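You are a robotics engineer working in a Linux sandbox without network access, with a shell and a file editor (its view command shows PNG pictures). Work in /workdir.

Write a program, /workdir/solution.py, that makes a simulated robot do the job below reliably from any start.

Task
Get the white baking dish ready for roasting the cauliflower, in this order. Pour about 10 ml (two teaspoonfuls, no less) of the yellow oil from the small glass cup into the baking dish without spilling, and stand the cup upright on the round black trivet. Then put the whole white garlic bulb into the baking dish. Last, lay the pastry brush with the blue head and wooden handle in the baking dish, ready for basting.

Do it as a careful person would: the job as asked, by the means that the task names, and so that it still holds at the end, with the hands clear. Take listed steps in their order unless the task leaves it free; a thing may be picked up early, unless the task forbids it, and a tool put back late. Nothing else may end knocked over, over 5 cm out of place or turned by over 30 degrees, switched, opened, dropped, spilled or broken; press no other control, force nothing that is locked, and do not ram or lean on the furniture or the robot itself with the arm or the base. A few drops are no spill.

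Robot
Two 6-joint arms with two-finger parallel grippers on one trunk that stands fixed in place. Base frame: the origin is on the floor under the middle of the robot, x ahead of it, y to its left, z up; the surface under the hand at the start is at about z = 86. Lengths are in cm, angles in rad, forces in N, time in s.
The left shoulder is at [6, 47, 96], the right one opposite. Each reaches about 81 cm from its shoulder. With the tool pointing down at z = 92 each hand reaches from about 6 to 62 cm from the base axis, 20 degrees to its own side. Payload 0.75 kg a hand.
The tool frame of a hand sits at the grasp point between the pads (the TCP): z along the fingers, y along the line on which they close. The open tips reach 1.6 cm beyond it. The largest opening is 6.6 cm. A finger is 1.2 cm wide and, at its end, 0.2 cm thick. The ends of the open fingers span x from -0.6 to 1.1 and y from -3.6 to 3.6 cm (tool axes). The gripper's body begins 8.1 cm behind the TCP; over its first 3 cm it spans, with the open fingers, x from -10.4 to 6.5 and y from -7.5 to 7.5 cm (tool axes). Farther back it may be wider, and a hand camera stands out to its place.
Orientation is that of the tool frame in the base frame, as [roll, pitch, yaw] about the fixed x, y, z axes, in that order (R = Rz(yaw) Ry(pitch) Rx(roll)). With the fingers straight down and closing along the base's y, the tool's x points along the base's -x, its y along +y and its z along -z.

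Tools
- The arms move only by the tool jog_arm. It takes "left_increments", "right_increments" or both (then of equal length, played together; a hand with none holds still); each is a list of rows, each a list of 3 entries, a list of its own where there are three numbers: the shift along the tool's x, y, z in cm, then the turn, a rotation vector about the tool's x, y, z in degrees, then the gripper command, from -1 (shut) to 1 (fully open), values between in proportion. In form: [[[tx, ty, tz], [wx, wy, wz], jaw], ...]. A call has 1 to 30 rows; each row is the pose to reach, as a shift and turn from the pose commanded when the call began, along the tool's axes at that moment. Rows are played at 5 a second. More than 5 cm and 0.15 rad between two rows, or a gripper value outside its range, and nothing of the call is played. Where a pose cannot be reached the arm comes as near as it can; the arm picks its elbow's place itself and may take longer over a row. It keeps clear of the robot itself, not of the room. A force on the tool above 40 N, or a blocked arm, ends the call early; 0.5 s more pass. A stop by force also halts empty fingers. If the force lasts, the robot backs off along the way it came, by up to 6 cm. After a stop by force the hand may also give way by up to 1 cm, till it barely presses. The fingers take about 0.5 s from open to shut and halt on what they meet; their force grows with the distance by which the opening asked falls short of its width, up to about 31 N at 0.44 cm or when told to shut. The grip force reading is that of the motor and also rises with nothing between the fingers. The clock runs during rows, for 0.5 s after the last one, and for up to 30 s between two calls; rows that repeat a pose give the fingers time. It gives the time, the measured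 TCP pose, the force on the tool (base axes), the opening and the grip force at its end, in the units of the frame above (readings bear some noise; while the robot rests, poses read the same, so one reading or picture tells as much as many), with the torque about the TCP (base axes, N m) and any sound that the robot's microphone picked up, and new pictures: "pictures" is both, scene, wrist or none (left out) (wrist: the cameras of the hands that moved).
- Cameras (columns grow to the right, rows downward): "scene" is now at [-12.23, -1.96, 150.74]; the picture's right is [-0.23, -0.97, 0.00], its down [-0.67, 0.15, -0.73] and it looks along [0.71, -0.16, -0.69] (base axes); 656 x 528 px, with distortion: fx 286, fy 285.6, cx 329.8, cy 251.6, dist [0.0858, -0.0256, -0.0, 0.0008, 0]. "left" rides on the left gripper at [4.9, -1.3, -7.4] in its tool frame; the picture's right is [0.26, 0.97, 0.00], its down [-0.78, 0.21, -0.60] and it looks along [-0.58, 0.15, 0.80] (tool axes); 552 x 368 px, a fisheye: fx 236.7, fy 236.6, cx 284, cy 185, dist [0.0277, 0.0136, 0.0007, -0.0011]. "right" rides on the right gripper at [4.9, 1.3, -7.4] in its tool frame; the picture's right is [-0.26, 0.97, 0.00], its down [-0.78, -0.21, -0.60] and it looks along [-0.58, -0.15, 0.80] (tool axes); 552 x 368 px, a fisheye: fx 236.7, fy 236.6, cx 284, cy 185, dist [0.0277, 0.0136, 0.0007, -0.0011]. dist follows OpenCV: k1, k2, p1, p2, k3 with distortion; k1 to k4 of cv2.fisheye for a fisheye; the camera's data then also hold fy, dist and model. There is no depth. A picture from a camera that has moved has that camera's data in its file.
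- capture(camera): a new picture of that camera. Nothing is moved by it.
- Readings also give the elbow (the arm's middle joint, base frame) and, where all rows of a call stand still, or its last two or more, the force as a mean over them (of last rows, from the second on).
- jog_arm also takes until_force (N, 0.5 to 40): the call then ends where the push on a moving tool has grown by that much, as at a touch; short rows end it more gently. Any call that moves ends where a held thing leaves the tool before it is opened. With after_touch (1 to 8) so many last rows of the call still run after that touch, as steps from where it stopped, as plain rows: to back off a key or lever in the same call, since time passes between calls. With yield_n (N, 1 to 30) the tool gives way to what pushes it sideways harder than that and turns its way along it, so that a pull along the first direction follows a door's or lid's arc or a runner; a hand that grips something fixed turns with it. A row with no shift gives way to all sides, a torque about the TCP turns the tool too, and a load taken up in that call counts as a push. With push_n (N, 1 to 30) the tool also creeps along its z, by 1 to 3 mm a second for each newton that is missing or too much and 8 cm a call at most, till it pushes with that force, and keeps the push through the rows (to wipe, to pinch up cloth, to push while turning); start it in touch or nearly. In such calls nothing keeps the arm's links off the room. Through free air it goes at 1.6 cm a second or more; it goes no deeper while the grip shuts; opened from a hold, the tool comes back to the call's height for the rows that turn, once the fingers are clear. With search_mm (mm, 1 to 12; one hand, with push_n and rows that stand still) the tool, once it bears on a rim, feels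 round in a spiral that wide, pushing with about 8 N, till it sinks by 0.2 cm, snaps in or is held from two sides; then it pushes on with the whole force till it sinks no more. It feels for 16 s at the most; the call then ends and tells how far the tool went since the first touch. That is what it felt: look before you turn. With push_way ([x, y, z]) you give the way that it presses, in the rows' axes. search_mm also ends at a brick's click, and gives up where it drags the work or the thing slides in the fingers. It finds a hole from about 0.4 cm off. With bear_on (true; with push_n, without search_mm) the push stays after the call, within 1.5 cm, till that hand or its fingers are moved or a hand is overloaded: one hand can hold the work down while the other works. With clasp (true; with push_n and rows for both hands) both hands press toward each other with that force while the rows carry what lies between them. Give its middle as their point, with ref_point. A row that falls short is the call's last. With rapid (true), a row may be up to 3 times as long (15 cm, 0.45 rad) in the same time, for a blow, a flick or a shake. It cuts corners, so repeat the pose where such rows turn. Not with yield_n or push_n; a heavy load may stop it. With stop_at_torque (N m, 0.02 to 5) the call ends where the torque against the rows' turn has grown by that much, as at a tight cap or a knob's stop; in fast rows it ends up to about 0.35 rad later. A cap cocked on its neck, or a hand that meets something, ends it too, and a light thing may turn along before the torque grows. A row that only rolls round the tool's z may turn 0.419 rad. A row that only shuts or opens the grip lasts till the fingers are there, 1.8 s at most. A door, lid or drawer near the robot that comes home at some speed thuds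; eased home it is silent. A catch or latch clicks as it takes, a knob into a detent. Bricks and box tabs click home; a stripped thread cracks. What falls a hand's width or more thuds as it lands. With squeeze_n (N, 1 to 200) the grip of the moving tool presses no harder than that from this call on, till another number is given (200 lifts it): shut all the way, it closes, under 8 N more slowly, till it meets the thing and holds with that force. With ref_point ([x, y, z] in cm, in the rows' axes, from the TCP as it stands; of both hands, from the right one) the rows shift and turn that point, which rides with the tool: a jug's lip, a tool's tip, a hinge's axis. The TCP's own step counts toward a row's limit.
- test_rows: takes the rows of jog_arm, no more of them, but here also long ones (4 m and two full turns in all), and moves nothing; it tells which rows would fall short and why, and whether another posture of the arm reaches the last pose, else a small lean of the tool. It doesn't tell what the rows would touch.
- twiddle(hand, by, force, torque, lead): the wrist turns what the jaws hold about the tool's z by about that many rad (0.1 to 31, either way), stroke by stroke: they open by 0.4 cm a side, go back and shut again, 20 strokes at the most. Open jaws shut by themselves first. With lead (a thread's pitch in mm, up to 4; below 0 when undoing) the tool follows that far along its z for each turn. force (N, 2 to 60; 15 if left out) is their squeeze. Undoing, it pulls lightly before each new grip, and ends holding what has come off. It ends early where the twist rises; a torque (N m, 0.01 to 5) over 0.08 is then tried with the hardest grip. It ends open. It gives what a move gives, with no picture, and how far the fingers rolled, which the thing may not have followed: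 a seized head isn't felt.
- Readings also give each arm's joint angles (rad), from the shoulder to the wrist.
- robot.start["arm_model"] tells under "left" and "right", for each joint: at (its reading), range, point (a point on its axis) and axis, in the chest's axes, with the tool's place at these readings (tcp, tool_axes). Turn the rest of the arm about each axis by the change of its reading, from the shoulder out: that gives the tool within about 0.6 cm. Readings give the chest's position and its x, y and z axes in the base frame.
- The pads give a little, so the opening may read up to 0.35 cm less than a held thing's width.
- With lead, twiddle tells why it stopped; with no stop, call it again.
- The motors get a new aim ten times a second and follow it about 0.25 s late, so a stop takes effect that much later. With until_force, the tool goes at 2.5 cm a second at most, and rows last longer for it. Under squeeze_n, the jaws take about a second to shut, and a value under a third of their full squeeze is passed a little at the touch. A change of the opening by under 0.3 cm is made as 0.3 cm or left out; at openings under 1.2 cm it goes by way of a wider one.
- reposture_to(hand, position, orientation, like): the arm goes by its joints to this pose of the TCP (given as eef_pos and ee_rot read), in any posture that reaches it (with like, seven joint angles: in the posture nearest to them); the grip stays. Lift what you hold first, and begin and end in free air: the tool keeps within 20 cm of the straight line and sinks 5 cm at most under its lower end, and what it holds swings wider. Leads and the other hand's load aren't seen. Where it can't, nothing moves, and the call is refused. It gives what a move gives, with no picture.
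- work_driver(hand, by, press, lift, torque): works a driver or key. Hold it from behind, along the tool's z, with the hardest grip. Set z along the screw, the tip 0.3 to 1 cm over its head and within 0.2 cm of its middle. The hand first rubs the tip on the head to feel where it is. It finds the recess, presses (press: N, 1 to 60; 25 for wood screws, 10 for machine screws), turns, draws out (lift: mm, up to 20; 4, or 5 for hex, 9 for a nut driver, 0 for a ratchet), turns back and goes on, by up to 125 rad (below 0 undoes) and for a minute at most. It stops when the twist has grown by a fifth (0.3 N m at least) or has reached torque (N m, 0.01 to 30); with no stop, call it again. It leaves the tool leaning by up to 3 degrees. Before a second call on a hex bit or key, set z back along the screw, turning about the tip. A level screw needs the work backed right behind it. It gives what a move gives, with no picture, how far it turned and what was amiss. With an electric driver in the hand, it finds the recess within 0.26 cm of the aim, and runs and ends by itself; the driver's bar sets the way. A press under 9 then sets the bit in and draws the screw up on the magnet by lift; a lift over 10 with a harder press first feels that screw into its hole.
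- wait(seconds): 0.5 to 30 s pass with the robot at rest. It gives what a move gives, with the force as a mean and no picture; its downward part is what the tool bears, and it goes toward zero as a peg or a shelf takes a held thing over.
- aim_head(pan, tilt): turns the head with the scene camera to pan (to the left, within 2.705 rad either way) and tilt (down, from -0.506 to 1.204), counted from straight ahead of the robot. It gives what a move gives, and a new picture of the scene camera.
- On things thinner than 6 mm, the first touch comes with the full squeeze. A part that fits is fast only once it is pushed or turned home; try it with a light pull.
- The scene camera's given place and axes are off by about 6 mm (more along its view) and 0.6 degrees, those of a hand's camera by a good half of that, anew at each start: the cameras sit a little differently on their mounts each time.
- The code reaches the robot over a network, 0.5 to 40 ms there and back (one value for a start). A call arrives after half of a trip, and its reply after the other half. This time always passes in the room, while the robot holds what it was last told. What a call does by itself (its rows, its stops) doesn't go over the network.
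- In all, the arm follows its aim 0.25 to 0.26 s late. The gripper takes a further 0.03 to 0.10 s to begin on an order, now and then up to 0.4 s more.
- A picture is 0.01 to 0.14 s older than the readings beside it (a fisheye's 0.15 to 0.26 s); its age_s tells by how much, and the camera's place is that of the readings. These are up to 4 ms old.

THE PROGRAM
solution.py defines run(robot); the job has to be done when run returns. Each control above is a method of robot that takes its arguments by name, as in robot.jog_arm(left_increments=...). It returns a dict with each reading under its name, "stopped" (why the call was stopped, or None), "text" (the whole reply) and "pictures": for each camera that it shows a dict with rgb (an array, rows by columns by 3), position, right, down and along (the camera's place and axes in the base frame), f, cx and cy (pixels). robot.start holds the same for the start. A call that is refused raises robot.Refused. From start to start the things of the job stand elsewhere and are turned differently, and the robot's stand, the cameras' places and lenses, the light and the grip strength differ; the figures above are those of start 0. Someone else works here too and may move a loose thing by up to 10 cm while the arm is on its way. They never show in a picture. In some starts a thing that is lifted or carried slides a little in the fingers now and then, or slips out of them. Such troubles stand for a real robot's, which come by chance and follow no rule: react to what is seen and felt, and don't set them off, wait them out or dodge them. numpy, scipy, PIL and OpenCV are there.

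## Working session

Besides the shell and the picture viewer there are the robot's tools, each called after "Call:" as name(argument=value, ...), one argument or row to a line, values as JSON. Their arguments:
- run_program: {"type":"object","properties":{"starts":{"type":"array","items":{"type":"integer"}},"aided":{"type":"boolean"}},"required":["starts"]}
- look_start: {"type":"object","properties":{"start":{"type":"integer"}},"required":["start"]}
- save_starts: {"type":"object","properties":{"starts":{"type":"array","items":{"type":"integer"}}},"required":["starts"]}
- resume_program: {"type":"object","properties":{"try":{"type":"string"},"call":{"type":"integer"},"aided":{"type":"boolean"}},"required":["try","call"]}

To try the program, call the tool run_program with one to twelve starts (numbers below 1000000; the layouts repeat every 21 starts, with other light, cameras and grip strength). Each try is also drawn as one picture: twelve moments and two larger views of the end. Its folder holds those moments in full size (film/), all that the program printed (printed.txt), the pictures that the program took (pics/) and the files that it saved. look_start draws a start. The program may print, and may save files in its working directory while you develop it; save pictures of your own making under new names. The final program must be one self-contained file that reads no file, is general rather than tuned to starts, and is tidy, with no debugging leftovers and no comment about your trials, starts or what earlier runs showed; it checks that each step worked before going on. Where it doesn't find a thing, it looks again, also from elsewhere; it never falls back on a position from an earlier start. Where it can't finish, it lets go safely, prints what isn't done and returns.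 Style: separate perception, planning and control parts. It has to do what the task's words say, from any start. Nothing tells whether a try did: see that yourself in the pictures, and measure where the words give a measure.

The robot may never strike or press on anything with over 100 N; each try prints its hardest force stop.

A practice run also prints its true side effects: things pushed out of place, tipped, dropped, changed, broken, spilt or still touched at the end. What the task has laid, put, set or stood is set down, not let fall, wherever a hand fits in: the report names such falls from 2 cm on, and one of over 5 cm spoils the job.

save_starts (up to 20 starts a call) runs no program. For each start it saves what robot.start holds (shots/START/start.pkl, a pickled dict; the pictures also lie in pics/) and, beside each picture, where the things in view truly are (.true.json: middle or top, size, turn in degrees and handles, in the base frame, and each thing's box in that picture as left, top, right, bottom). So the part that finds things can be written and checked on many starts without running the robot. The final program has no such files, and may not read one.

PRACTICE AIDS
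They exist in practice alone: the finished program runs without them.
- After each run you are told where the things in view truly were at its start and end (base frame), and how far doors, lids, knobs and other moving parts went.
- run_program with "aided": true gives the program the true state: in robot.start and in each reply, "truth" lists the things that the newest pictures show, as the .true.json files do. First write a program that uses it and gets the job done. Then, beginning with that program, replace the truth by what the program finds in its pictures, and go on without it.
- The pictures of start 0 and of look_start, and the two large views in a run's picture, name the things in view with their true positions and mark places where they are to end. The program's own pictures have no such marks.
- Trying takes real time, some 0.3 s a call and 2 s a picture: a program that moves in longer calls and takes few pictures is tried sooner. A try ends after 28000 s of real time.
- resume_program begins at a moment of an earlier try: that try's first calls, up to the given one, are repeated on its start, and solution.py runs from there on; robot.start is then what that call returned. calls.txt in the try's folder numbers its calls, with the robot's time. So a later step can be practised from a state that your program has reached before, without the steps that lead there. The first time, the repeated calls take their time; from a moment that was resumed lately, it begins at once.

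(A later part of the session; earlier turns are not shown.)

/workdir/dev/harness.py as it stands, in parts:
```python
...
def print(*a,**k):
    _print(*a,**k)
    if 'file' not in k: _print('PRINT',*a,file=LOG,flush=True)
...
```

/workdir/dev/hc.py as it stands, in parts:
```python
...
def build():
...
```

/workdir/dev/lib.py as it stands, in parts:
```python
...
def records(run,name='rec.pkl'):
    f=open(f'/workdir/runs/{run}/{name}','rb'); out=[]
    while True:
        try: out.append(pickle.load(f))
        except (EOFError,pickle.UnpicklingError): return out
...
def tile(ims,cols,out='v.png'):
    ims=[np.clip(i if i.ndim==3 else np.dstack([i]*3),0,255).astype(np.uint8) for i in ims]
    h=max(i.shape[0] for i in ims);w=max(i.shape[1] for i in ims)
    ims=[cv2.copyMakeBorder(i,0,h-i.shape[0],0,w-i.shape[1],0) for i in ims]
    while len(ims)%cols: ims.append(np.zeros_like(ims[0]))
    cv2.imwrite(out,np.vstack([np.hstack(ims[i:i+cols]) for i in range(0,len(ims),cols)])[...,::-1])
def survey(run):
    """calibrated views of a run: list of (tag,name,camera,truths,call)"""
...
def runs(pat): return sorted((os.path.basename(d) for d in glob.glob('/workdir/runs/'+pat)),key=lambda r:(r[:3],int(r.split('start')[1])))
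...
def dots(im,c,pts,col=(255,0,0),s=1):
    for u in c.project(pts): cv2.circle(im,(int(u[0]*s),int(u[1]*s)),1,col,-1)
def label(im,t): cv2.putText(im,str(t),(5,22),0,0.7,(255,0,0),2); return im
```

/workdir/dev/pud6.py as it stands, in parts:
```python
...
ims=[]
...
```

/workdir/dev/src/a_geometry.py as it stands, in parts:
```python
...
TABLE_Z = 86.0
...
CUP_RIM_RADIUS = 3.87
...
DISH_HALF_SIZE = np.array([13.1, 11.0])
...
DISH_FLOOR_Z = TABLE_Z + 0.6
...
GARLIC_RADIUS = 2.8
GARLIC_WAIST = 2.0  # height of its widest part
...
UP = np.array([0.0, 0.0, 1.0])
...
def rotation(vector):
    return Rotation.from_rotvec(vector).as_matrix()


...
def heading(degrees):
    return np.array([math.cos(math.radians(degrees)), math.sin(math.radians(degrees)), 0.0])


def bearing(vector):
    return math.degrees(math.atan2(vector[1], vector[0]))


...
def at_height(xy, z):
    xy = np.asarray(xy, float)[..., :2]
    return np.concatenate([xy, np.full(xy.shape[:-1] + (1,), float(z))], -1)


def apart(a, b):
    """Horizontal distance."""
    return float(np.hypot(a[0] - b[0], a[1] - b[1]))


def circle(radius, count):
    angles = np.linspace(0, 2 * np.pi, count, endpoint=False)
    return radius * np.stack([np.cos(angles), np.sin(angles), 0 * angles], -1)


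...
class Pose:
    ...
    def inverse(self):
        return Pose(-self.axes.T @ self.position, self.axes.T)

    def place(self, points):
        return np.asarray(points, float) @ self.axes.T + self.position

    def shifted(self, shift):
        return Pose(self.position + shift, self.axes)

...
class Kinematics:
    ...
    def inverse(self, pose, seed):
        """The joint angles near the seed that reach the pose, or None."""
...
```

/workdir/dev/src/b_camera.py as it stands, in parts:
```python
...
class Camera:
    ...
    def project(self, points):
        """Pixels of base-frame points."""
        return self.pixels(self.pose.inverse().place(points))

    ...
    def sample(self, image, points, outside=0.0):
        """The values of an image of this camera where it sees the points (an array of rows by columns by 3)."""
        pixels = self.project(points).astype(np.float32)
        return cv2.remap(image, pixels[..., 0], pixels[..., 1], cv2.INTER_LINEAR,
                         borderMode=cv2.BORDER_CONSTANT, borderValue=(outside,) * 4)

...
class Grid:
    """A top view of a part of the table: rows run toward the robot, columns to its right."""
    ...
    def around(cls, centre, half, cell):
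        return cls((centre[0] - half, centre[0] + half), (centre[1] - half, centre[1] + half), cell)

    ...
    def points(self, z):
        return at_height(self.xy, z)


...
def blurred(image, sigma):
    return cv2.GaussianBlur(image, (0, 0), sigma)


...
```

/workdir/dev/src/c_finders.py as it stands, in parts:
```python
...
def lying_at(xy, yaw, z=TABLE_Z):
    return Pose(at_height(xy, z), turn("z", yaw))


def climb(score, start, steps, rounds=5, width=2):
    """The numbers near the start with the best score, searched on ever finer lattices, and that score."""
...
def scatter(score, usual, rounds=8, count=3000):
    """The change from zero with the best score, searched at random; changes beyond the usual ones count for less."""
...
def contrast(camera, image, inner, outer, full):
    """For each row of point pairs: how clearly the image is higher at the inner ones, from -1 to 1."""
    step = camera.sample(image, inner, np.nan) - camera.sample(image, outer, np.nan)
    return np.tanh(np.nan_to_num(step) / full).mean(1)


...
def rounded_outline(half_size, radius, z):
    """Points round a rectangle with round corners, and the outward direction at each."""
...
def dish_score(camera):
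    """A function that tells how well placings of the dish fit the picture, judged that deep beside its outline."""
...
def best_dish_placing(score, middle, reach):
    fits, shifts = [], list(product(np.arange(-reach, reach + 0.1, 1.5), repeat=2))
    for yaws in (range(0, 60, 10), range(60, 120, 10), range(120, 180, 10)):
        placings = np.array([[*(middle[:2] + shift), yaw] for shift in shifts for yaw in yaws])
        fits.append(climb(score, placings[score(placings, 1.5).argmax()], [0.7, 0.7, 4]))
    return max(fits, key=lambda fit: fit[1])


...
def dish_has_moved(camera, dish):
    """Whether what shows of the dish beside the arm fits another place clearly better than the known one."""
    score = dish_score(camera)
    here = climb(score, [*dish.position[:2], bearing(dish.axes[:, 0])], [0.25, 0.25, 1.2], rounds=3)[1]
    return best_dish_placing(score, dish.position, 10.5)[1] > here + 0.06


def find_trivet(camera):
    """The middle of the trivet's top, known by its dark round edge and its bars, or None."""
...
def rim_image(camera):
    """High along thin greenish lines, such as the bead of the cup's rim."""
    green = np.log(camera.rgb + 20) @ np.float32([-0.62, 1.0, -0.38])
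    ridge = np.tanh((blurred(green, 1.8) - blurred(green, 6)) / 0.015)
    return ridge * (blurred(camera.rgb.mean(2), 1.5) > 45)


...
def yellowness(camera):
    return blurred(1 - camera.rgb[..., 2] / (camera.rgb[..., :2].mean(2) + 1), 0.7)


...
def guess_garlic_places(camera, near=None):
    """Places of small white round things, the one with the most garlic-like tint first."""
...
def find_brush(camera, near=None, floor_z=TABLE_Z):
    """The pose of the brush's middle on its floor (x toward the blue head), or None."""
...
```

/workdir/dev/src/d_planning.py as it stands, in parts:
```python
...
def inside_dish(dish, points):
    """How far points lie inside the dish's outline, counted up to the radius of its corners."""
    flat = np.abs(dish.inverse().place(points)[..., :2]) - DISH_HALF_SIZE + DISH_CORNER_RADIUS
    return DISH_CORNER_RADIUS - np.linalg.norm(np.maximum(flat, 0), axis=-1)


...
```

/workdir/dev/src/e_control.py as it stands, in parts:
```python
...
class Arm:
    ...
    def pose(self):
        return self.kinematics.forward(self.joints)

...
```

```bash
cd /workdir/dev; cat > g4.py <<'E'
from lib import *
edge = circle(1.0, 54)
rows=[];ims=[]
for r in runs('02[6-9]_*'):
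    for tag,name,c,T,n in survey(r):
        if name!='scene' and (tag=='cal' or tag.startswith('put_garlic/seek') or tag=='put_garlic'):
            def score(places):
                waists = at_height(places, TABLE_Z + GARLIC_WAIST)[:, None]
                return contrast(c, c.bright, waists + edge * (GARLIC_RADIUS - 0.35), waists + edge * (GARLIC_RADIUS + 0.05), 0.5)
            tint = c.warm - 3 * c.green
            disc = np.concatenate([circle(radius, 16) for radius in (0.7, 1.4)]) + (GARLIC_WAIST + 0.3) * UP
            for g in guess_garlic_places(c):
                if apart(g,c.pose.position)>22: continue
                p,q=climb(score,g[:2],[.2,.2],rounds=3,width=5); p=at_height(p,TABLE_Z)
                ok=apart(p,T['garlic bulb']['centre'])<2
                t=np.median(c.sample(tint,(p+disc)[None])); b=np.median(c.sample(c.bright,(p+disc)[None]))
                rows.append((ok,q,t,b,tag=='cal'))
                if not ok and q>0.3: ims.append(label(c.sample(c.rgb,Grid.around(p,8,0.08).points(88)),'%.2f %.2f'%(q,t)))
R=np.array(rows)
for sel,nm in ((R[:,0]>0)&(R[:,4]==0),'garlic close'),((R[:,0]>0)&(R[:,4]>0),'garlic cal'),((R[:,0]==0),'other'):
    print(nm,sel.sum(),'q',np.percentile(R[sel,1],[0,5,50,95,100]),'tint',np.percentile(R[sel,2],[0,5,50,95,100]),'b',np.percentile(R[sel,3],[0,50,100]))
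tile(ims[:36],6)
E
python g4.py
```

```text
garlic close 37 q [0.59 0.63 0.74 0.8  0.82] tint [-0.19 -0.16 -0.06 -0.01  0.05] b [0.52 0.69 0.84]
garlic cal 39 q [0.28 0.31 0.58 0.74 0.75] tint [-0.09 -0.07 -0.04  0.    0.01] b [0.49 0.68 0.82]
other 165 q [0.06 0.16 0.31 0.45 0.53] tint [-0.24 -0.18 -0.11 -0.02  0.07] b [0.41 0.71 0.99]
```

View /workdir/dev/v.png

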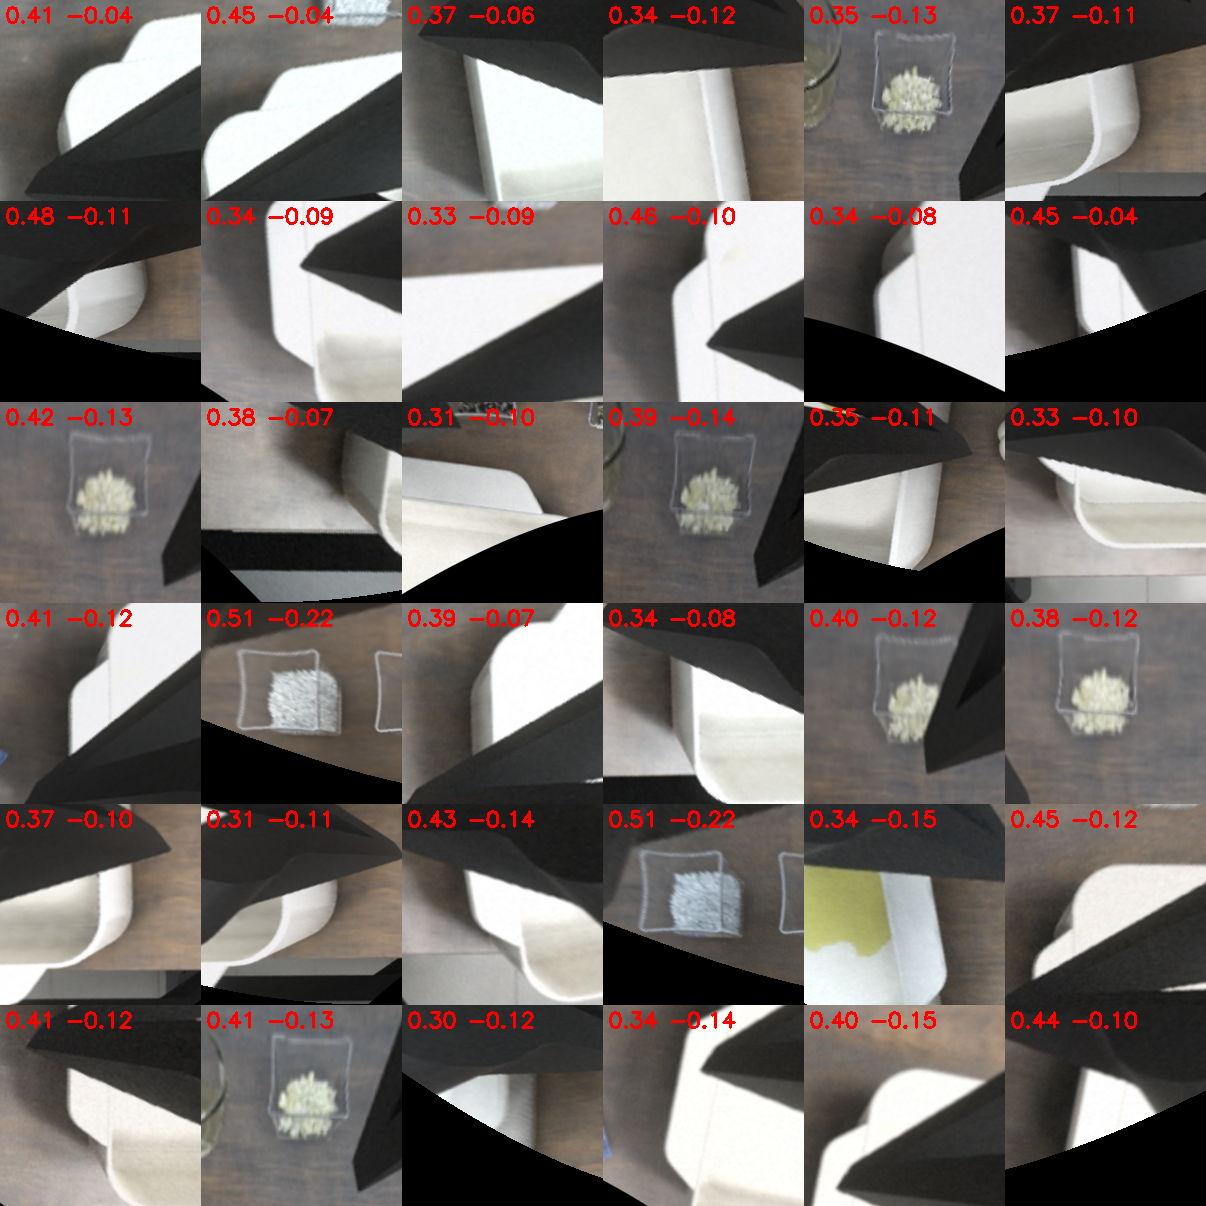

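```bash
cd /workdir/dev; cat > g4.py <<'E'
from lib import *
edge = circle(1.0, 54)
rows=[];ims=[]
for r in runs('02[6-9]_*'):
    for tag,name,c,T,n in survey(r):
        if name!='scene' and (tag=='cal' or tag.startswith('put_garlic/seek') or tag=='put_garlic'):
            def score(places):
                waists = at_height(places, TABLE_Z + GARLIC_WAIST)[:, None]
                return contrast(c, c.bright, waists + edge * (GARLIC_RADIUS - 0.35), waists + edge * (GARLIC_RADIUS + 0.05), 0.5)
            disc = np.concatenate([circle(radius, 32) for radius in (0.6, 1.0, 1.4,1.8)]) + (GARLIC_WAIST + 0.3) * UP
            d=T['baking dish']; dish=lying_at(d['centre'],d['yaw'])
            hull=cv2.convexHull(c.project(dish.place(np.r_[rounded_outline(DISH_HALF_SIZE,3.8,5.5)[0],rounded_outline(DISH_HALF_SIZE-1.3,3,0)[0],[[x,y,5.2] for x in (-15.5,15.5) for y in (-5,5)]])).astype(np.float32))
            fine=np.abs(blurred(c.bright,0.7)-blurred(c.bright,2.5))
            for g in guess_garlic_places(c):
                if apart(g,c.pose.position)>22: continue
                p,q=climb(score,g[:2],[.2,.2],rounds=3,width=5); p=at_height(p,TABLE_Z)
                ok=apart(p,T['garlic bulb']['centre'])<2
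                # ray test against the dish
                eye=c.pose.position; ray=np.array([eye+(p+2.3*UP-eye)*(eye[2]-z)/(eye[2]-88.3) for z in (88.3,90,91.5)])
                hid=(inside_dish(dish,ray)>-0.5).any() or (np.abs(dish.inverse().place(ray[2])[:2])<[16.5,6]).all()
                if hid and not ok: continue
                t=np.median(c.sample(fine,(p+disc)[None])); full=(c.sample(c.bright,(p+2*UP+circle(2.2,36))[None])>0.2).mean()
                rows.append((ok,q,t,full,tag=='cal',hid))
                if not ok and q>0.3: ims.append(label(c.sample(c.rgb,Grid.around(p,8,0.08).points(88)),'%.2f %.3f %.1f'%(q,t,full)))
R=np.array(rows); np.set_printoptions(precision=3)
for sel,nm in ((R[:,0]>0)&(R[:,4]==0),'garlic close'),((R[:,0]>0)&(R[:,4]>0),'garlic cal'),((R[:,0]==0)&(R[:,1]>0.3),'other'):
    print(nm,sel.sum(),'q',np.percentile(R[sel,1],[0,5,50,95,100]),'fine',np.percentile(R[sel,2],[0,5,50,95,100]),'full',np.percentile(R[sel,3],[0,5,50,95,100]),R[sel,5].sum())
tile(ims[:24],6)
E
python g4.py
```

```text
garlic close 37 q [0.589 0.632 0.741 0.801 0.819] fine [0.001 0.002 0.008 0.014 0.015] full [0.917 0.939 1.    1.    1.   ] 0.0
garlic cal 39 q [0.28  0.314 0.577 0.736 0.748] fine [0.006 0.011 0.018 0.024 0.028] full [0.528 0.633 1.    1.    1.   ] 0.0
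other 29 q [0.334 0.359 0.403 0.507 0.53 ] fine [0.008 0.016 0.039 0.057 0.059] full [0.278 0.539 0.75  0.978 1.   ] 0.0
```

View /workdir/dev/v.png

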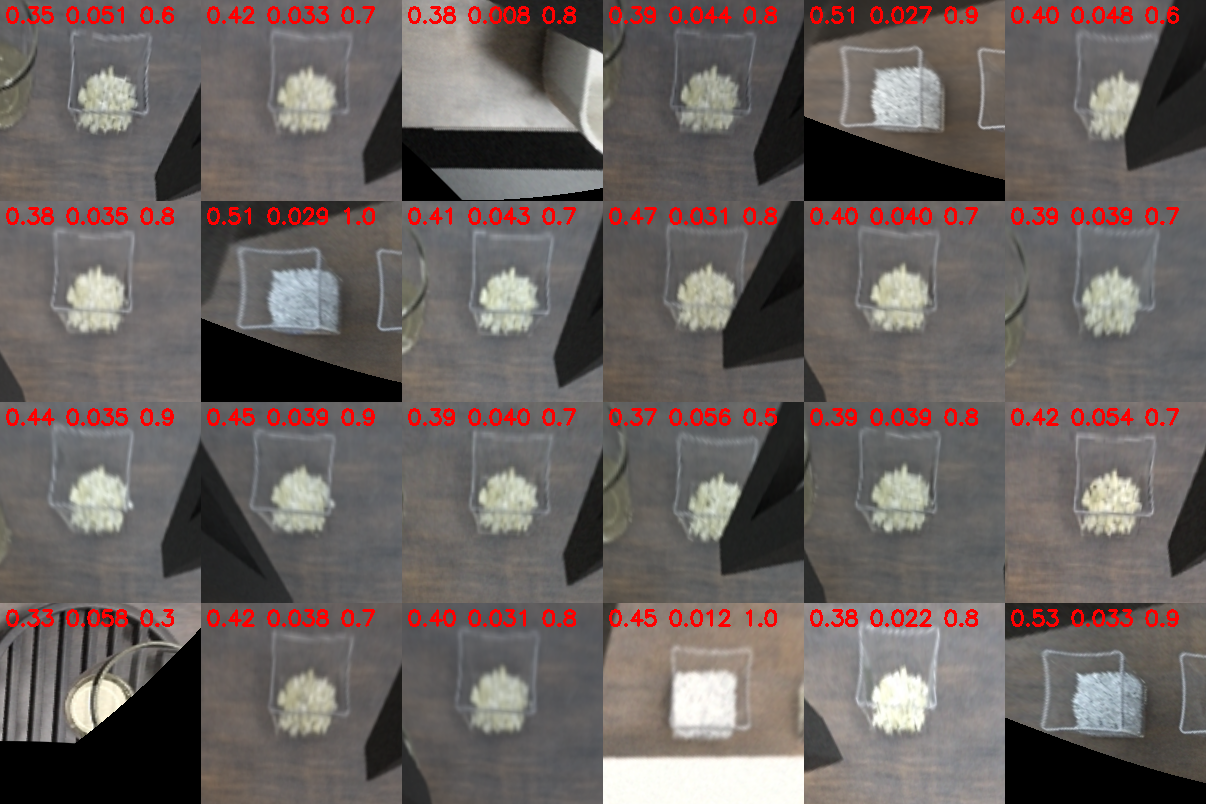

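```bash
cd /workdir/runs; for r in 026_start14 027_start5; do echo == $r; grep -n "lost" -B9 -A1 $r/log.txt | cut -c1-170; done; echo; grep -h "Setback" 02[67]*/printed.txt | sort | uniq -c
```

```text
== 026_start14
120-    find_brush s [37.61 20.76 86.  ] yaw -37 tilt 0.0 q0.66 0.0s | true ([37.1, 20.7, 86.6], -38.0, 0) 
121-#145 t254.6 l [ 38.1  20.4 100. ] err [ 0.2  0.3 -0.1] [ 1. -0.  0.] q [ 1.8 -0.   1.   0.1] w 3.79 
122-#146 t256.5 l [38.1 20.4 94. ] err [0.  0.1 0.1] [ 0. -0.  0.] q [ 2.  -0.   0.8  0.1] w 3.79 
123-    find_brush w [38.11 20.82 86.  ] yaw -38 tilt 0.0 q0.64 0.0s | true ([37.1, 20.7, 86.6], -38.0, 0) 
124-#148 t258.7 l [38.6 20.5 90. ] err [ 0.1  0.1 -0.1] [ 0. -0.  0.] q [ 2.  -0.   0.7  0. ] w 3.79 
125-#149 t260.8 l [38.6 20.5 88. ] err [ 0.1  0.1 -0. ] [ 0. -0.  0.] q [ 2.  -0.   0.6  0. ] w 3.79 
126-    take 2.09 33.6
127-STOPPED 151 stopped in row 7 (left hand): the held thing left the tool; the commanded pose is now the measured one
128-#151 t264.6 l [38.6 20.6 95.4] err [ 0.   0.1 -1.3] [ 0.  0. -0.] q [ 1.9 -0.   0.8  0. ] w 0.0 stopped in row 7 (left hand): the held thing left the tool; the comman
129:PRINT Setback: the left hand lost what it held.
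130-#153 t268.2 l [38.6 20.6 99. ] err [-0.1 -0.2  0.1] [-1.  0. -0.] q [ 1.8 -0.   1.   0. ] w 3.79 
== 027_start5
96-    find_brush w [43.61 28.5  86.  ] yaw 128 tilt 0.0 q0.73 0.1s | true ([43.2, 28.6, 86.6], 128.0, 0) 
97-#120 t212.7 l [42.9 29.5 89.9] err [-0.1 -0.5  0.1] [-0.  0. -1.] q [ 1.9  0.1  0.9 -0.6] w 3.81 
98-#121 t214.0 l [42.9 29.5 89.9] err [-0.3 -0.5 -0.3] [ 0.  0. -1.] q [ 1.9  0.1  0.9 -0.6] w 3.81 
99-#122 t215.3 l [42.9 29.5 89.9] err [-0.5 -0.5 -0. ] [ 0.  0. -1.] q [ 1.9  0.1  0.9 -0.6] w 3.81 
100-#123 t217.4 l [42.9 29.5 87.9] err [-0.2 -0.7  0.1] [ 0. -0. -1.] q [ 1.9  0.1  0.9 -0.6] w 3.81 
101-#124 t218.7 l [42.9 29.5 87.9] err [-0.4 -0.7 -0.1] [-0.  0. -1.] q [ 1.9  0.1  0.8 -0.6] w 3.81 
102-    take 2.02 23.9
103-STOPPED 126 stopped in row 5 (left hand): the held thing left the tool; the commanded pose is now the measured one
104-#126 t222.1 l [42.5 28.8 95.3] err [-0.1 -0.1 -3.3] [-0.  0. -0.] q [ 1.9  0.1  1.  -0.6] w 0.0 stopped in row 5 (left hand): the held thing left the tool; the comman
105:PRINT Setback: the left hand lost what it held.
106-#128 t225.9 l [42.4 28.7 99. ] err [0.1 0.1 0.1] [ 1. -1. -0.] q [ 1.7  0.1  1.2 -0.5] w 3.81 

      1 Setback: the dish is out of reach.
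      6 Setback: the garlic is out of reach.
      2 Setback: the left hand lost what it held.
      1 Setback: the left hand missed its grip.
      1 Setback: the right arm cannot reach [36.  9. 96.].
      7 Setback: the trivet is nowhere to be seen.
```

```bash
cd /workdir/dev; python - <<'E'
from lib import *
M=records('027_start5','moves.pkl')
L=[m for m in M if m[0]=='left']
for h,b,j,g,lag,sense,jaw in L[10:30]:
    print('moved',np.degrees(j-b).round(1),'err',np.degrees(j-g).round(1),'lag',np.degrees(lag).round(1),sense.astype(int))
E
```

```text
moved [ 28.2  18.3   3.2   4.8 -30.8 -29.5] err [-0.2 -0.  -0.3  0.2 -0.2  0.2] lag [-0.6 -0.8 -0.1  0.8  0.1 -0.3] [ 1  1  1  1 -1 -1]
moved [  0.1   3.3   7.9   0.5 -10.8  -1.5] err [-0.1 -0.  -0.1  0.2 -0.  -0.2] lag [-0.6 -0.8 -0.1  0.9  0.2 -0.6] [ 1  1  1  1 -1 -1]
moved [ 0.4  4.4  2.3  0.5 -6.4 -1.2] err [ 0.6  0.1 -0.5  0.1  0.4 -0.2] lag [-0.5 -0.6 -0.5  0.9  0.6 -0.8] [-1  1  1  1 -1 -1]
moved [ 0.2  0.1  0.6 -0.2 -0.6  0.6] err [ 0.8  0.3  0.2 -0.  -0.2  0.3] lag [-0.2 -0.4 -0.1  0.9  0.2 -0.5] [-1  1  1  1 -1  1]
moved [ 0.2 -0.4  0.  -0.2  0.6  0. ] err [ 1.  -0.1  0.2 -0.3  0.4  0.3] lag [-0.1  1.5 -0.   0.6 -0.2 -0.4] [-1 -1  1  1  1 -1]
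moved [ 0.1  2.1  1.1  0.4 -3.6 -0.8] err [ 1.1  0.  -0.3 -0.2  0.3  0. ] lag [ 0.1 -0.5 -0.4  0.7  0.6 -0.5] [-1  1  1  1 -1 -1]
moved [ 0.   0.   0.6  0.3 -0.5 -0.1] err [ 1.1  0.   0.2  0.1 -0.3 -0.1] lag [ 0.1 -0.5 -0.   0.9  0.2 -0.6] [-1  1  1  1 -1 -1]
moved [ 0.1 -3.9 -3.5 -0.4  7.4  0.7] err [ 0.1  2.4  3.6  0.6 -6.  -1. ] lag [0. 0. 0. 0. 0. 0.] [-1 -1 -1 -1  1  1]
moved [ 0.2 -4.6 -8.4 -1.4 12.6  1.8] err [ 0.2 -0.2  0.1 -0.7 -0.2  0.3] lag [-0.2  1.3  0.6  0.2 -0.5 -0.3] [-1 -1 -1 -1  1  1]
moved [-29.5 -18.9  -4.2  -4.4  32.   30.5] err [-0.  -0.2  0.4  0.3 -0.3 -0.3] lag [-0.4  0.5  0.9  0.8 -0.7 -0.7] [-1 -1 -1 -1  1  1]
moved [ 29.4  16.8   5.1   3.9 -30.8 -29. ] err [ 0.2 -0.1 -0.1 -0.8 -0.   0.5] lag [-0.4 -0.7 -0.2 -0.   0.2 -0. ] [ 1  1  1  1 -1 -1]
moved [  0.2   3.1   7.8   0.9 -10.9  -1.3] err [ 0.4 -0.4  0.1 -0.4  0.   0.3] lag [-0.1 -1.  -0.1 -0.1  0.3  0. ] [-1  1  1  1 -1 -1]
moved [-0.1  4.8  2.3  0.4 -6.9 -0.7] err [ 0.4  0.3 -0.4 -0.4  0.1 -0.2] lag [ 0.  -0.5 -0.6 -0.3  0.4 -0.2] [-1  1  1  1 -1 -1]
moved [-0.1 -0.2  0.6  0.4 -0.4  0.5] err [ 0.4  0.   0.1 -0.  -0.3  0.4] lag [ 0.2  1.3 -0.3 -0.2  0.1  0.2] [-1 -1  1  1 -1 -1]
moved [-0.2 -0.2  0.1 -0.1  0.7  0.1] err [ 0.2 -0.1  0.3 -0.1  0.4  0.5] lag [ 0.2  1.1 -0.1 -0.3 -0.2  0.3] [-1 -1  1  1  1 -1]
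moved [-0.2  2.2  1.   0.3 -3.8 -0.4] err [-0.   0.  -0.4 -0.1  0.2  0.6] lag [ 0.1 -0.6 -0.5 -0.3  0.3  0.4] [-1  1  1  1 -1 -1]
moved [ 0.  -6.2 -7.4 -1.5 13.6  2.6] err [-0.   0.1 -0.2 -0.5  0.1  0.9] lag [ 0.1  1.3  0.6  0.1 -0.2  0.3] [-1 -1 -1 -1  1  1]
moved [ 38.3  33.1 -52.1  -4.7  18.   22.6] err [ 0.4  0.3 -0.6 -1.   0.6  0.2] lag [-0.1 -0.1  0.1 -0.7  0.3  0.1] [ 1  1 -1 -1  1  1]
moved [-0.4  1.1  8.4  0.5 -9.8 -0.4] err [-0.  -0.1  0.  -0.6  0.   0. ] lag [ 0.1 -0.2 -0.4 -0.8  0.3  0.2] [-1  1  1  1 -1 -1]
moved [ 0.   0.8  1.5  0.1 -2.1 -0.1] err [-0.   0.1  0.  -0.5  0.1 -0. ] lag [ 0.1 -0.2 -0.4 -1.   0.4  0.1] [-1  1  1  1 -1 -1]
```

```bash
cd /workdir/dev; cat > tv5.py <<'E'
from lib import *
for r in runs('02[6-9]_*'):
    out=[]
    for tag,name,c,T,n in survey(r):
        if tag=='stand_cup' and name=='right':
            t=find_trivet(c); out.append('-' if t is None else '%.1f'%apart(t,T['trivet']['centre']))
    S=survey(r); fp=[];tp=[]
    for tag,name,c,T,n in [v for v in S if v[0].endswith('poured') and v[1]=='left'][1:3]:
        d=T['baking dish']; dish=lying_at(d['centre'],d['yaw']); fp.append(int(dish_has_moved(c,dish)))
        tp+= [int(dish_has_moved(c,dish.shifted(dd*heading(a)))) for dd,a in ((3,40),(6,160),(9,280))]
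    tag,name,c,T,n=S[-1]; b=None
    if name=='scene' and tag=='lay_brush':
        b=find_brush(c,np.array(T['baking dish']['centre']),DISH_FLOOR_Z); b='-' if b is None else '%.1f'%apart(b.position,T['pastry brush']['centre'])
    print(r,'trivet by wrist',out,'dish moved fp',fp,'tp',tp,'brush in dish',b)
E
python tv5.py
```

```text
026_start0 trivet by wrist ['-', '-', '-'] dish moved fp [0, 0] tp [1, 1, 1, 1, 1, 1] brush in dish 0.3
026_start3 trivet by wrist ['-', '1.6', '-'] dish moved fp [0, 0] tp [1, 1, 1, 1, 1, 1] brush in dish 0.3
026_start9 trivet by wrist ['-', '-', '-'] dish moved fp [0, 0] tp [1, 1, 1, 1, 1, 1] brush in dish 1.1
026_start14 trivet by wrist ['-', '-', '-'] dish moved fp [0, 0] tp [1, 1, 1, 1, 0, 1] brush in dish 0.5
026_start15 trivet by wrist ['-', '0.8', '0.4'] dish moved fp [0, 0] tp [1, 1, 1, 1, 1, 1] brush in dish 0.3
026_start18 trivet by wrist ['-', '-', '-'] dish moved fp [0, 0] tp [1, 1, 1, 1, 1, 1] brush in dish 0.4
027_start1 trivet by wrist ['-', '-'] dish moved fp [0, 0] tp [1, 1, 1, 1, 1, 1] brush in dish 0.3
027_start2 trivet by wrist [] dish moved fp [0, 1] tp [1, 1, 1, 1, 1, 1] brush in dish None
027_start4 trivet by wrist ['-', '-'] dish moved fp [0, 0] tp [1, 1, 1, 1, 1, 1] brush in dish 0.7
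027_start5 trivet by wrist ['0.6', '-'] dish moved fp [0, 0] tp [1, 1, 1, 1, 1, 1] brush in dish 0.3
027_start6 trivet by wrist ['-', '-'] dish moved fp [0, 0] tp [1, 1, 1, 1, 1, 1] brush in dish 0.5
027_start7 trivet by wrist ['1.0', '-'] dish moved fp [0, 0] tp [1, 1, 1, 1, 1, 1] brush in dish 0.5
027_start8 trivet by wrist ['-', '-'] dish moved fp [0, 0] tp [0, 1, 1, 0, 1, 1] brush in dish 0.8
027_start10 trivet by wrist ['1.2', '1.0'] dish moved fp [0, 0] tp [1, 1, 1, 1, 1, 1] brush in dish 0.3
027_start11 trivet by wrist ['1.0', '-'] dish moved fp [0, 0] tp [1, 1, 1, 1, 1, 1] brush in dish None
027_start12 trivet by wrist ['2.2', '1.7'] dish moved fp [0, 0] tp [1, 1, 1, 1, 1, 1] brush in dish 0.8
027_start13 trivet by wrist ['-', '-'] dish moved fp [1, 1] tp [1, 1, 1, 1, 1, 1] brush in dish 0.7
027_start16 trivet by wrist ['2.3', '-'] dish moved fp [1, 1] tp [1, 1, 1, 1, 1, 1] brush in dish 0.4
```

```bash
cd /workdir/dev; cat > tv6.py <<'E'
from lib import *
ims=[]
for r in ('027_start2','027_start13','027_start16','027_start8','026_start14','026_start0'):
    tag,name,c,T,n=[v for v in survey(r) if v[0].endswith('poured') and v[1]=='left'][2]
    d=T['baking dish']; dish=lying_at(d['centre'],d['yaw']); sc=dish_score(c)
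    here=climb(sc,[*dish.position[:2],d['yaw']],[.25,.25,1.2],rounds=3); best=best_dish_placing(sc,dish.position,10.5); print(r,here,best)
    im=c.rgb.clip(0,255).astype(np.uint8); dots(im,c,dish.place(rounded_outline(DISH_HALF_SIZE,3.8,5.5)[0]))
    ims+= [im,128+c.bright*200]
tile([cv2.resize(i.astype(np.float32),None,fx=.6,fy=.6) for i in ims],4)
E
python tv6.py
```

```text
027_start2 (array([  33.92,   -1.44, -100.1 ]), 0.1515752524137497) (array([34.04,  0.32, 81.5 ]), 0.21668076515197754)
027_start13 (array([ 37.44,  -0.44, -89.4 ]), 0.0941111296415329) (array([38.04,  1.37, 90.  ]), 0.1926969438791275)
027_start16 (array([ 37.31,   3.75, -83.3 ]), 0.14757947623729706) (array([37.49,  5.38, 97.  ]), 0.21211741864681244)
027_start8 (array([ 35.65,  -9.21, 174.3 ]), 0.03808535635471344) (array([35.86, -6.91, -6.  ]), 0.053187668323516846)
026_start14 (array([ 43.69,  -5.31, -87.6 ]), 0.11599673330783844) (array([ 39.52,  -1.14, 177.5 ]), 0.15690943598747253)
026_start0 (array([  35.02,   -1.61, -169.8 ]), 0.0036915838718414307) (array([23.5 , 10.01,  2.  ]), -0.01705399714410305)
```

View /workdir/dev/v.png

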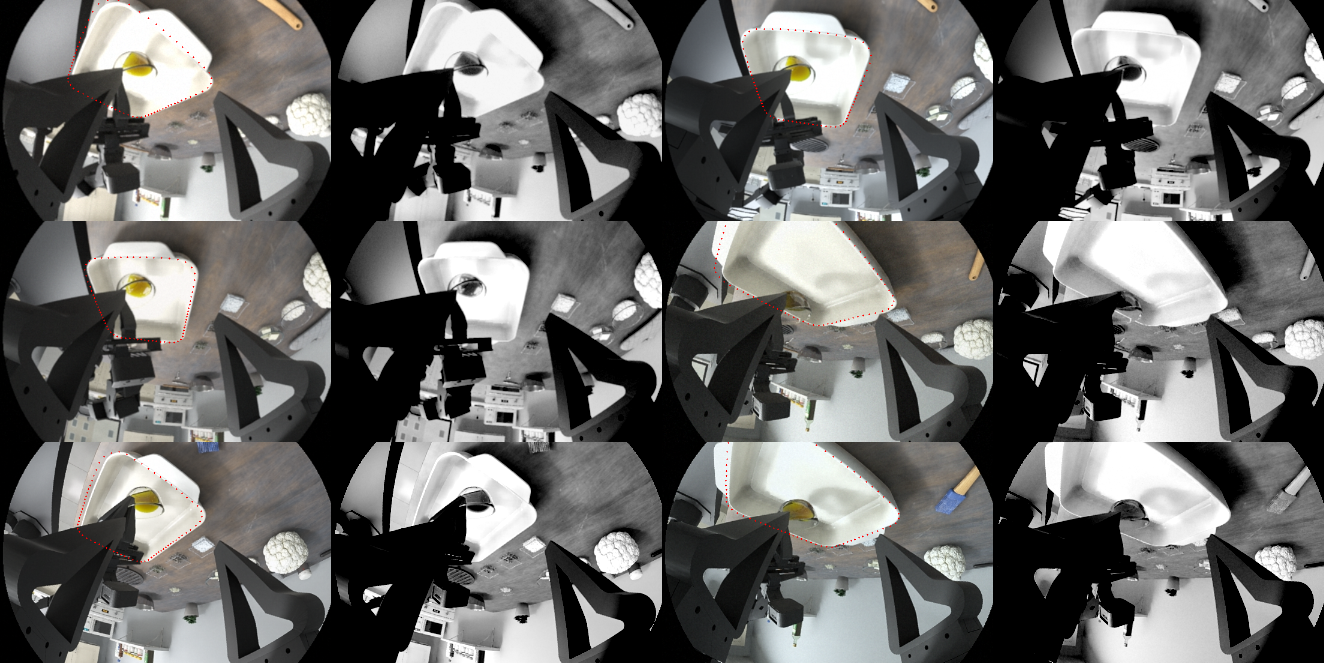

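```bash
cd /workdir/runs; grep -h "dish_has_moved" 0*/log.txt | awk '{print $3}' | sort | uniq -c; grep "dish_has_moved s True" -A4 0*/log.txt | cut -c1-190 | head -30; cd ../dev; cat > dm.py <<'E'
from lib import *
def margin(c,dish):
    sc=dish_score(c); here=climb(sc,[*dish.position[:2],bearing(dish.axes[:,0])],[.25,.25,1.2],rounds=3)[1]
    return here,best_dish_placing(sc,dish.position,10.5)[1]-here
fp=[];tp=[]
for r in runs('02[6-9]_*'):
    for tag,name,c,T,n in survey(r):
        if tag.endswith('bring_over_dish') and name=='scene':
            d=T['baking dish']; dish=lying_at(d['centre'],d['yaw']); fp.append(margin(c,dish))
            tp.append([margin(c,dish.shifted(dd*heading(np.random.rand()*360)))[1] for dd in (2,3.5,7)])
fp=np.array(fp); print(np.sort(fp[:,0])[:8],np.sort(fp[:,1])[-8:]); print(np.sort(np.array(tp),0)[:8].T)
E
python dm.py
```

```text
     50 False
      1 True
026_start14/log.txt:    dish_has_moved s True q0.14 0.3s | true ([43.0, -6.0, 88.7], -90.0, 0) 
026_start14/log.txt-#168 t295.6 l [39.2 20.5 95.6] err [ 0.  -0.  -0.2] [-0. -0. -0.] q [ 1.9 -0.   0.8  0. ] w 2.09 
026_start14/log.txt-    find_dish s [43.89 -5.29 86.  ] yaw 91 tilt 0.0 q0.22 0.2s | true ([43.0, -6.0, 88.7], -90.0, 0) 
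026_start14/log.txt-#170 t300.0 l [38.6 -6.  95.4] err [0.1 0.1 0.2] [ 0. -1. -0.] q [ 0.9 -0.1  1.1 -0.6] w 2.06 
026_start14/log.txt-#172 t302.3 l [38.6 -6.  90. ] err [ 0.1  0.1 -0.1] [ 0. -1.  0.] q [ 1.1 -0.1  0.9 -0.5] w 2.06 
[0.04 0.06 0.08 0.1  0.1  0.12 0.12 0.12] [0.01 0.01 0.02 0.02 0.03 0.04 0.05 0.1 ]
[[-0.    0.01  0.01  0.02  0.02  0.03  0.03  0.03]
 [-0.    0.02  0.09  0.09  0.1   0.11  0.11  0.12]
 [ 0.1   0.18  0.19  0.21  0.21  0.21  0.22  0.22]]
```

```bash
cd /workdir/dev; cat hc3.py; ls *.py
```

```text
from hc import *
import hc
D=build(); E=[]
for r,n,tag,c,e,t,off in D:
    t0=time.time(); g=find_held_cup(c,e); dt=time.time()-t0
    if g is None: print(r,n,None); continue
    tilt=math.degrees(math.acos(g.axes[2,2])); pe=g.place([0,0,-2.1])-t['centre']-off
    E.append([tilt-t['tilt'],*pe])
    if abs(tilt-t['tilt'])>2 or abs(pe[2])>0.4: print(r,n,t['tilt'],round(tilt,1),pe)
E=np.array(E); print(len(E),'mean',E.mean(0),'std',E.std(0),'max',np.abs(E).max(0),dt)
ba.py
base.py
base2.py
cal0.py
cam.py
cupv.py
dm.py
e1.py
e2.py
e3.py
e4.py
e5.py
e6.py
e6h.py
e7.py
fake.py
fitm.py
g1.py
g2.py
g3.py
g4.py
harness.py
hc.py
hc2.py
hc3.py
held.py
held2.py
kin.py
lay.py
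lev.py
lib.py
list.py
mk.py
mont.py
pud.py
pud2.py
pud3.py
pud4.py
pud5.py
pud6.py
res.py
t.py
t2.py
tf.py
tp.py
tv.py
tv2.py
tv3.py
tv4.py
tv5.py
tv6.py
v1.py
v2.py
v3.py
x_none.py
x_p1.py
x_plan.py
x_state.py
x_survey.py
```

```bash
cd /workdir/dev; cat hc.py | head -30; cat > hc4.py <<'E'
from hc import *
def fhc(camera, expected,mode):
    ridge, eye = rim_image(camera) * (yellowness(camera) < 0.3), expected.inverse().place(camera.pose.position)
    rim, pinch = circle(CUP_RIM_RADIUS, 72), np.array([0, CUP_RIM_RADIUS, -1.0])
    def swings(changes):
        return rotation(np.radians(changes[:, :3] * [1, 1, 0]))
    def score(changes):
        axes = swings(changes)
        points = np.einsum("nij,pj->npi", axes, rim - pinch) + pinch + changes[:, None, 2:]
        seen_from_above = ((eye - points[:, 0]) * axes[:, :, 2]).sum(1) > 1.0
        P=expected.place(points); v=camera.sample(ridge, P)
        if mode==0: return seen_from_above * v.mean(1)
        px=camera.project(P); w=np.minimum(np.linalg.norm(px-np.roll(px,1,1),axis=-1),25)**mode
        return seen_from_above * (v*w).sum(1)/(w.sum(1)+1e-6)
    change, quality = scatter(score, [6, 12, 0.6, 0.3, 0.4])
    swing = swings(change[None])[0]
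    return expected @ Pose(pinch + change[2:] - swing @ pinch, swing),quality
D=build()
for mode in (0,0.5,1):
    E=[]
    for r,n,tag,c,e,t,off in D:
        g,q=fhc(c,e,mode); tilt=math.degrees(math.acos(g.axes[2,2])); pe=g.place([0,0,-2.1])-t['centre']-off
        E.append([tilt-t['tilt'],*pe,q])
        if abs(tilt-t['tilt'])>2.5 or abs(pe[2])>0.5: print('  ',r,n,t['tilt'],round(tilt,1),pe,round(q,2))
    E=np.array(E); print(mode,len(E),'std',E.std(0),'max',np.abs(E).max(0),'minq',E[:,4].min().round(2))
E
python hc4.py
```

```text
from lib import *
def build():
    out=[]
    for r in runs('02[6-9]_*')+runs('03*'):
        if not os.path.exists(f'/workdir/runs/{r}/finds.pkl'): continue
        S={s[4]:s for s in survey(r)}; F=finds(r)
        H=[f for f in F if f[0]=='find_held_cup']
        if not H: continue
        c0=[f for f in F if f[0]=='find_cup' and f[5] is not None and f[1]<H[0][1]][-1]
        off=c0[5]-S[c0[1]][3]['glass oil cup']['centre']-2.1*UP
        nominal=S[H[0][1]][2].tool.inverse()@Pose(*H[0][4][0])
        for f in H:
            tag,_,c,T,n=S[f[1]]
            if any(g[0]=='find_cup' and H[0][1]<g[1]<n for g in F): break
            out.append((r,n,tag,c,c.tool@nominal,T['glass oil cup'],off))
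    return out
if __name__=='__main__':
    D=build(); pickle.dump([(r,n,tag,c.__dict__,(e.position,e.axes),t,off) for r,n,tag,c,e,t,off in D],open('/tmp/hc.pkl','wb')) if 0 else None
    ims=[]
    for r,n,tag,c,e,t,off in [d for d in D if d[0] in('027_start4','027_start8','027_start16','026_start14','027_start1')][:12]:
        g=np.log(c.rgb+20)@np.float32([-0.62,1,-0.38]); ridge=np.tanh((blurred(g,1.5)-blurred(g,6))/0.02)
        a=c.rgb.clip(0,255).astype(np.uint8).copy(); dots(a,c,e.place(circle(CUP_RIM_RADIUS,36)))
        ims+=[label(a[40:250,60:330].copy(),f'{r[9:]} {n} {t["tilt"]}'),(ridge*127+128)[40:250,60:330]]
    tile(ims,6)
   026_start18 97 13 3.1 [ 0.34 -0.25 -1.29] 0.34
0 55 std [1.52 0.21 0.34 0.23 0.07] max [9.88 0.5  0.78 1.29 0.56] minq 0.26
0.5 55 std [0.79 0.21 0.33 0.14 0.08] max [2.05 0.56 0.79 0.3  0.57] minq 0.23
1 55 std [0.75 0.2  0.33 0.14 0.1 ] max [1.9  0.45 0.77 0.3  0.59] minq 0.2
```

```bash
cd /workdir/runs; for r in 02[67]*; do grep "find_cup w" $r/log.txt | head -2 | sed 's/ *find_cup w//; s/ [0-9.]*s | true//; s/, -\?[0-9.]*, [0-9]*) *$//; s/, None.*//' | tr '\n' ' '; echo; done | cut -c1-150
```

```text
 [ 78.06 -29.04  90.16] q0.53 ([78.0, -29.3, 88.2]  [ 77.93 -29.09  90.35] q0.70 ([78.0, -29.3, 88.2] 
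 [ 80.08 -27.82  90.33] q0.49 ([79.3, -28.6, 88.2]  [ 80.04 -27.82  90.3 ] q0.69 ([79.3, -28.6, 88.2] 
 [ 66.33 -19.6   90.26] q0.58 ([66.6, -20.1, 88.2]  [ 66.3  -19.58  90.29] q0.72 ([66.6, -20.1, 88.2] 
 [ 79.46 -23.31  90.38] q0.57 ([79.2, -24.2, 88.2]  [ 79.36 -23.31  90.41] q0.70 ([79.2, -24.2, 88.2] 
 [ 73.26 -23.97  90.3 ] q0.55 ([73.1, -24.3, 88.2]  [ 73.36 -23.95  90.26] q0.69 ([73.1, -24.3, 88.2] 
 [ 79.04 -29.56  90.31] q0.57 ([78.8, -28.2, 88.2]  [ 78.92 -29.61  90.34] q0.72 ([78.8, -28.2, 88.2] 
 [ 75.48 -28.75  90.21] q0.48 ([75.5, -28.5, 88.2]  [ 75.43 -28.75  90.29] q0.71 ([75.5, -28.5, 88.2] 
 [ 68.98 -24.04  90.38] q0.55 ([68.8, -24.1, 88.2]  [ 69.   -24.01  90.42] q0.69 ([68.8, -24.1, 88.2] 
 [ 68.11 -10.74  90.3 ] q0.60 ([68.4, -10.6, 88.2]  [ 67.87 -10.79  90.22] q0.68 ([68.4, -10.6, 88.2] 
 [ 74.02 -34.51  90.5 ] q0.45 ([73.1, -34.8, 88.2]  [ 74.21 -34.44  90.34] q0.66 ([73.1, -34.8, 88.2] 
 [ 74.68 -21.67  90.19] q0.56 ([74.8, -22.3, 88.2]  [ 74.56 -21.7   90.29] q0.72 ([74.8, -22.3, 88.2] 
 [ 69.79 -17.72  90.25] q0.57 ([69.1, -18.2, 88.2]  [ 69.77 -17.67  90.29] q0.71 ([69.1, -18.2, 88.2] 
 [ 73.74 -22.24  90.29] q0.52 ([73.3, -22.0, 88.2]  [ 73.71 -22.21  90.31] q0.72 ([73.3, -22.0, 88.2] 
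 [ 73.78 -19.51  90.3 ] q0.55 ([74.1, -18.3, 88.2]  [ 73.61 -19.46  90.34] q0.71 ([74.1, -18.3, 88.2] 
 [ 74.02 -27.02  90.21] q0.57 ([74.3, -26.7, 88.2]  [ 74.05 -27.04  90.19] q0.68 ([74.3, -26.7, 88.2] 
 [ 77.05 -24.18  90.16] q0.53 ([77.2, -23.5, 88.2]  [ 76.98 -24.18  90.2 ] q0.67 ([77.2, -23.5, 88.2] 
 [ 70.24 -25.87  90.2 ] q0.52 ([69.8, -26.6, 88.2]  [ 70.17 -25.94  90.26] q0.74 ([69.8, -26.6, 88.2] 
 [ 73.6  -23.35  90.33] q0.53 ([72.7, -23.3, 88.2]  [ 73.55 -23.37  90.34] q0.69 ([72.7, -23.3, 88.2] 
```

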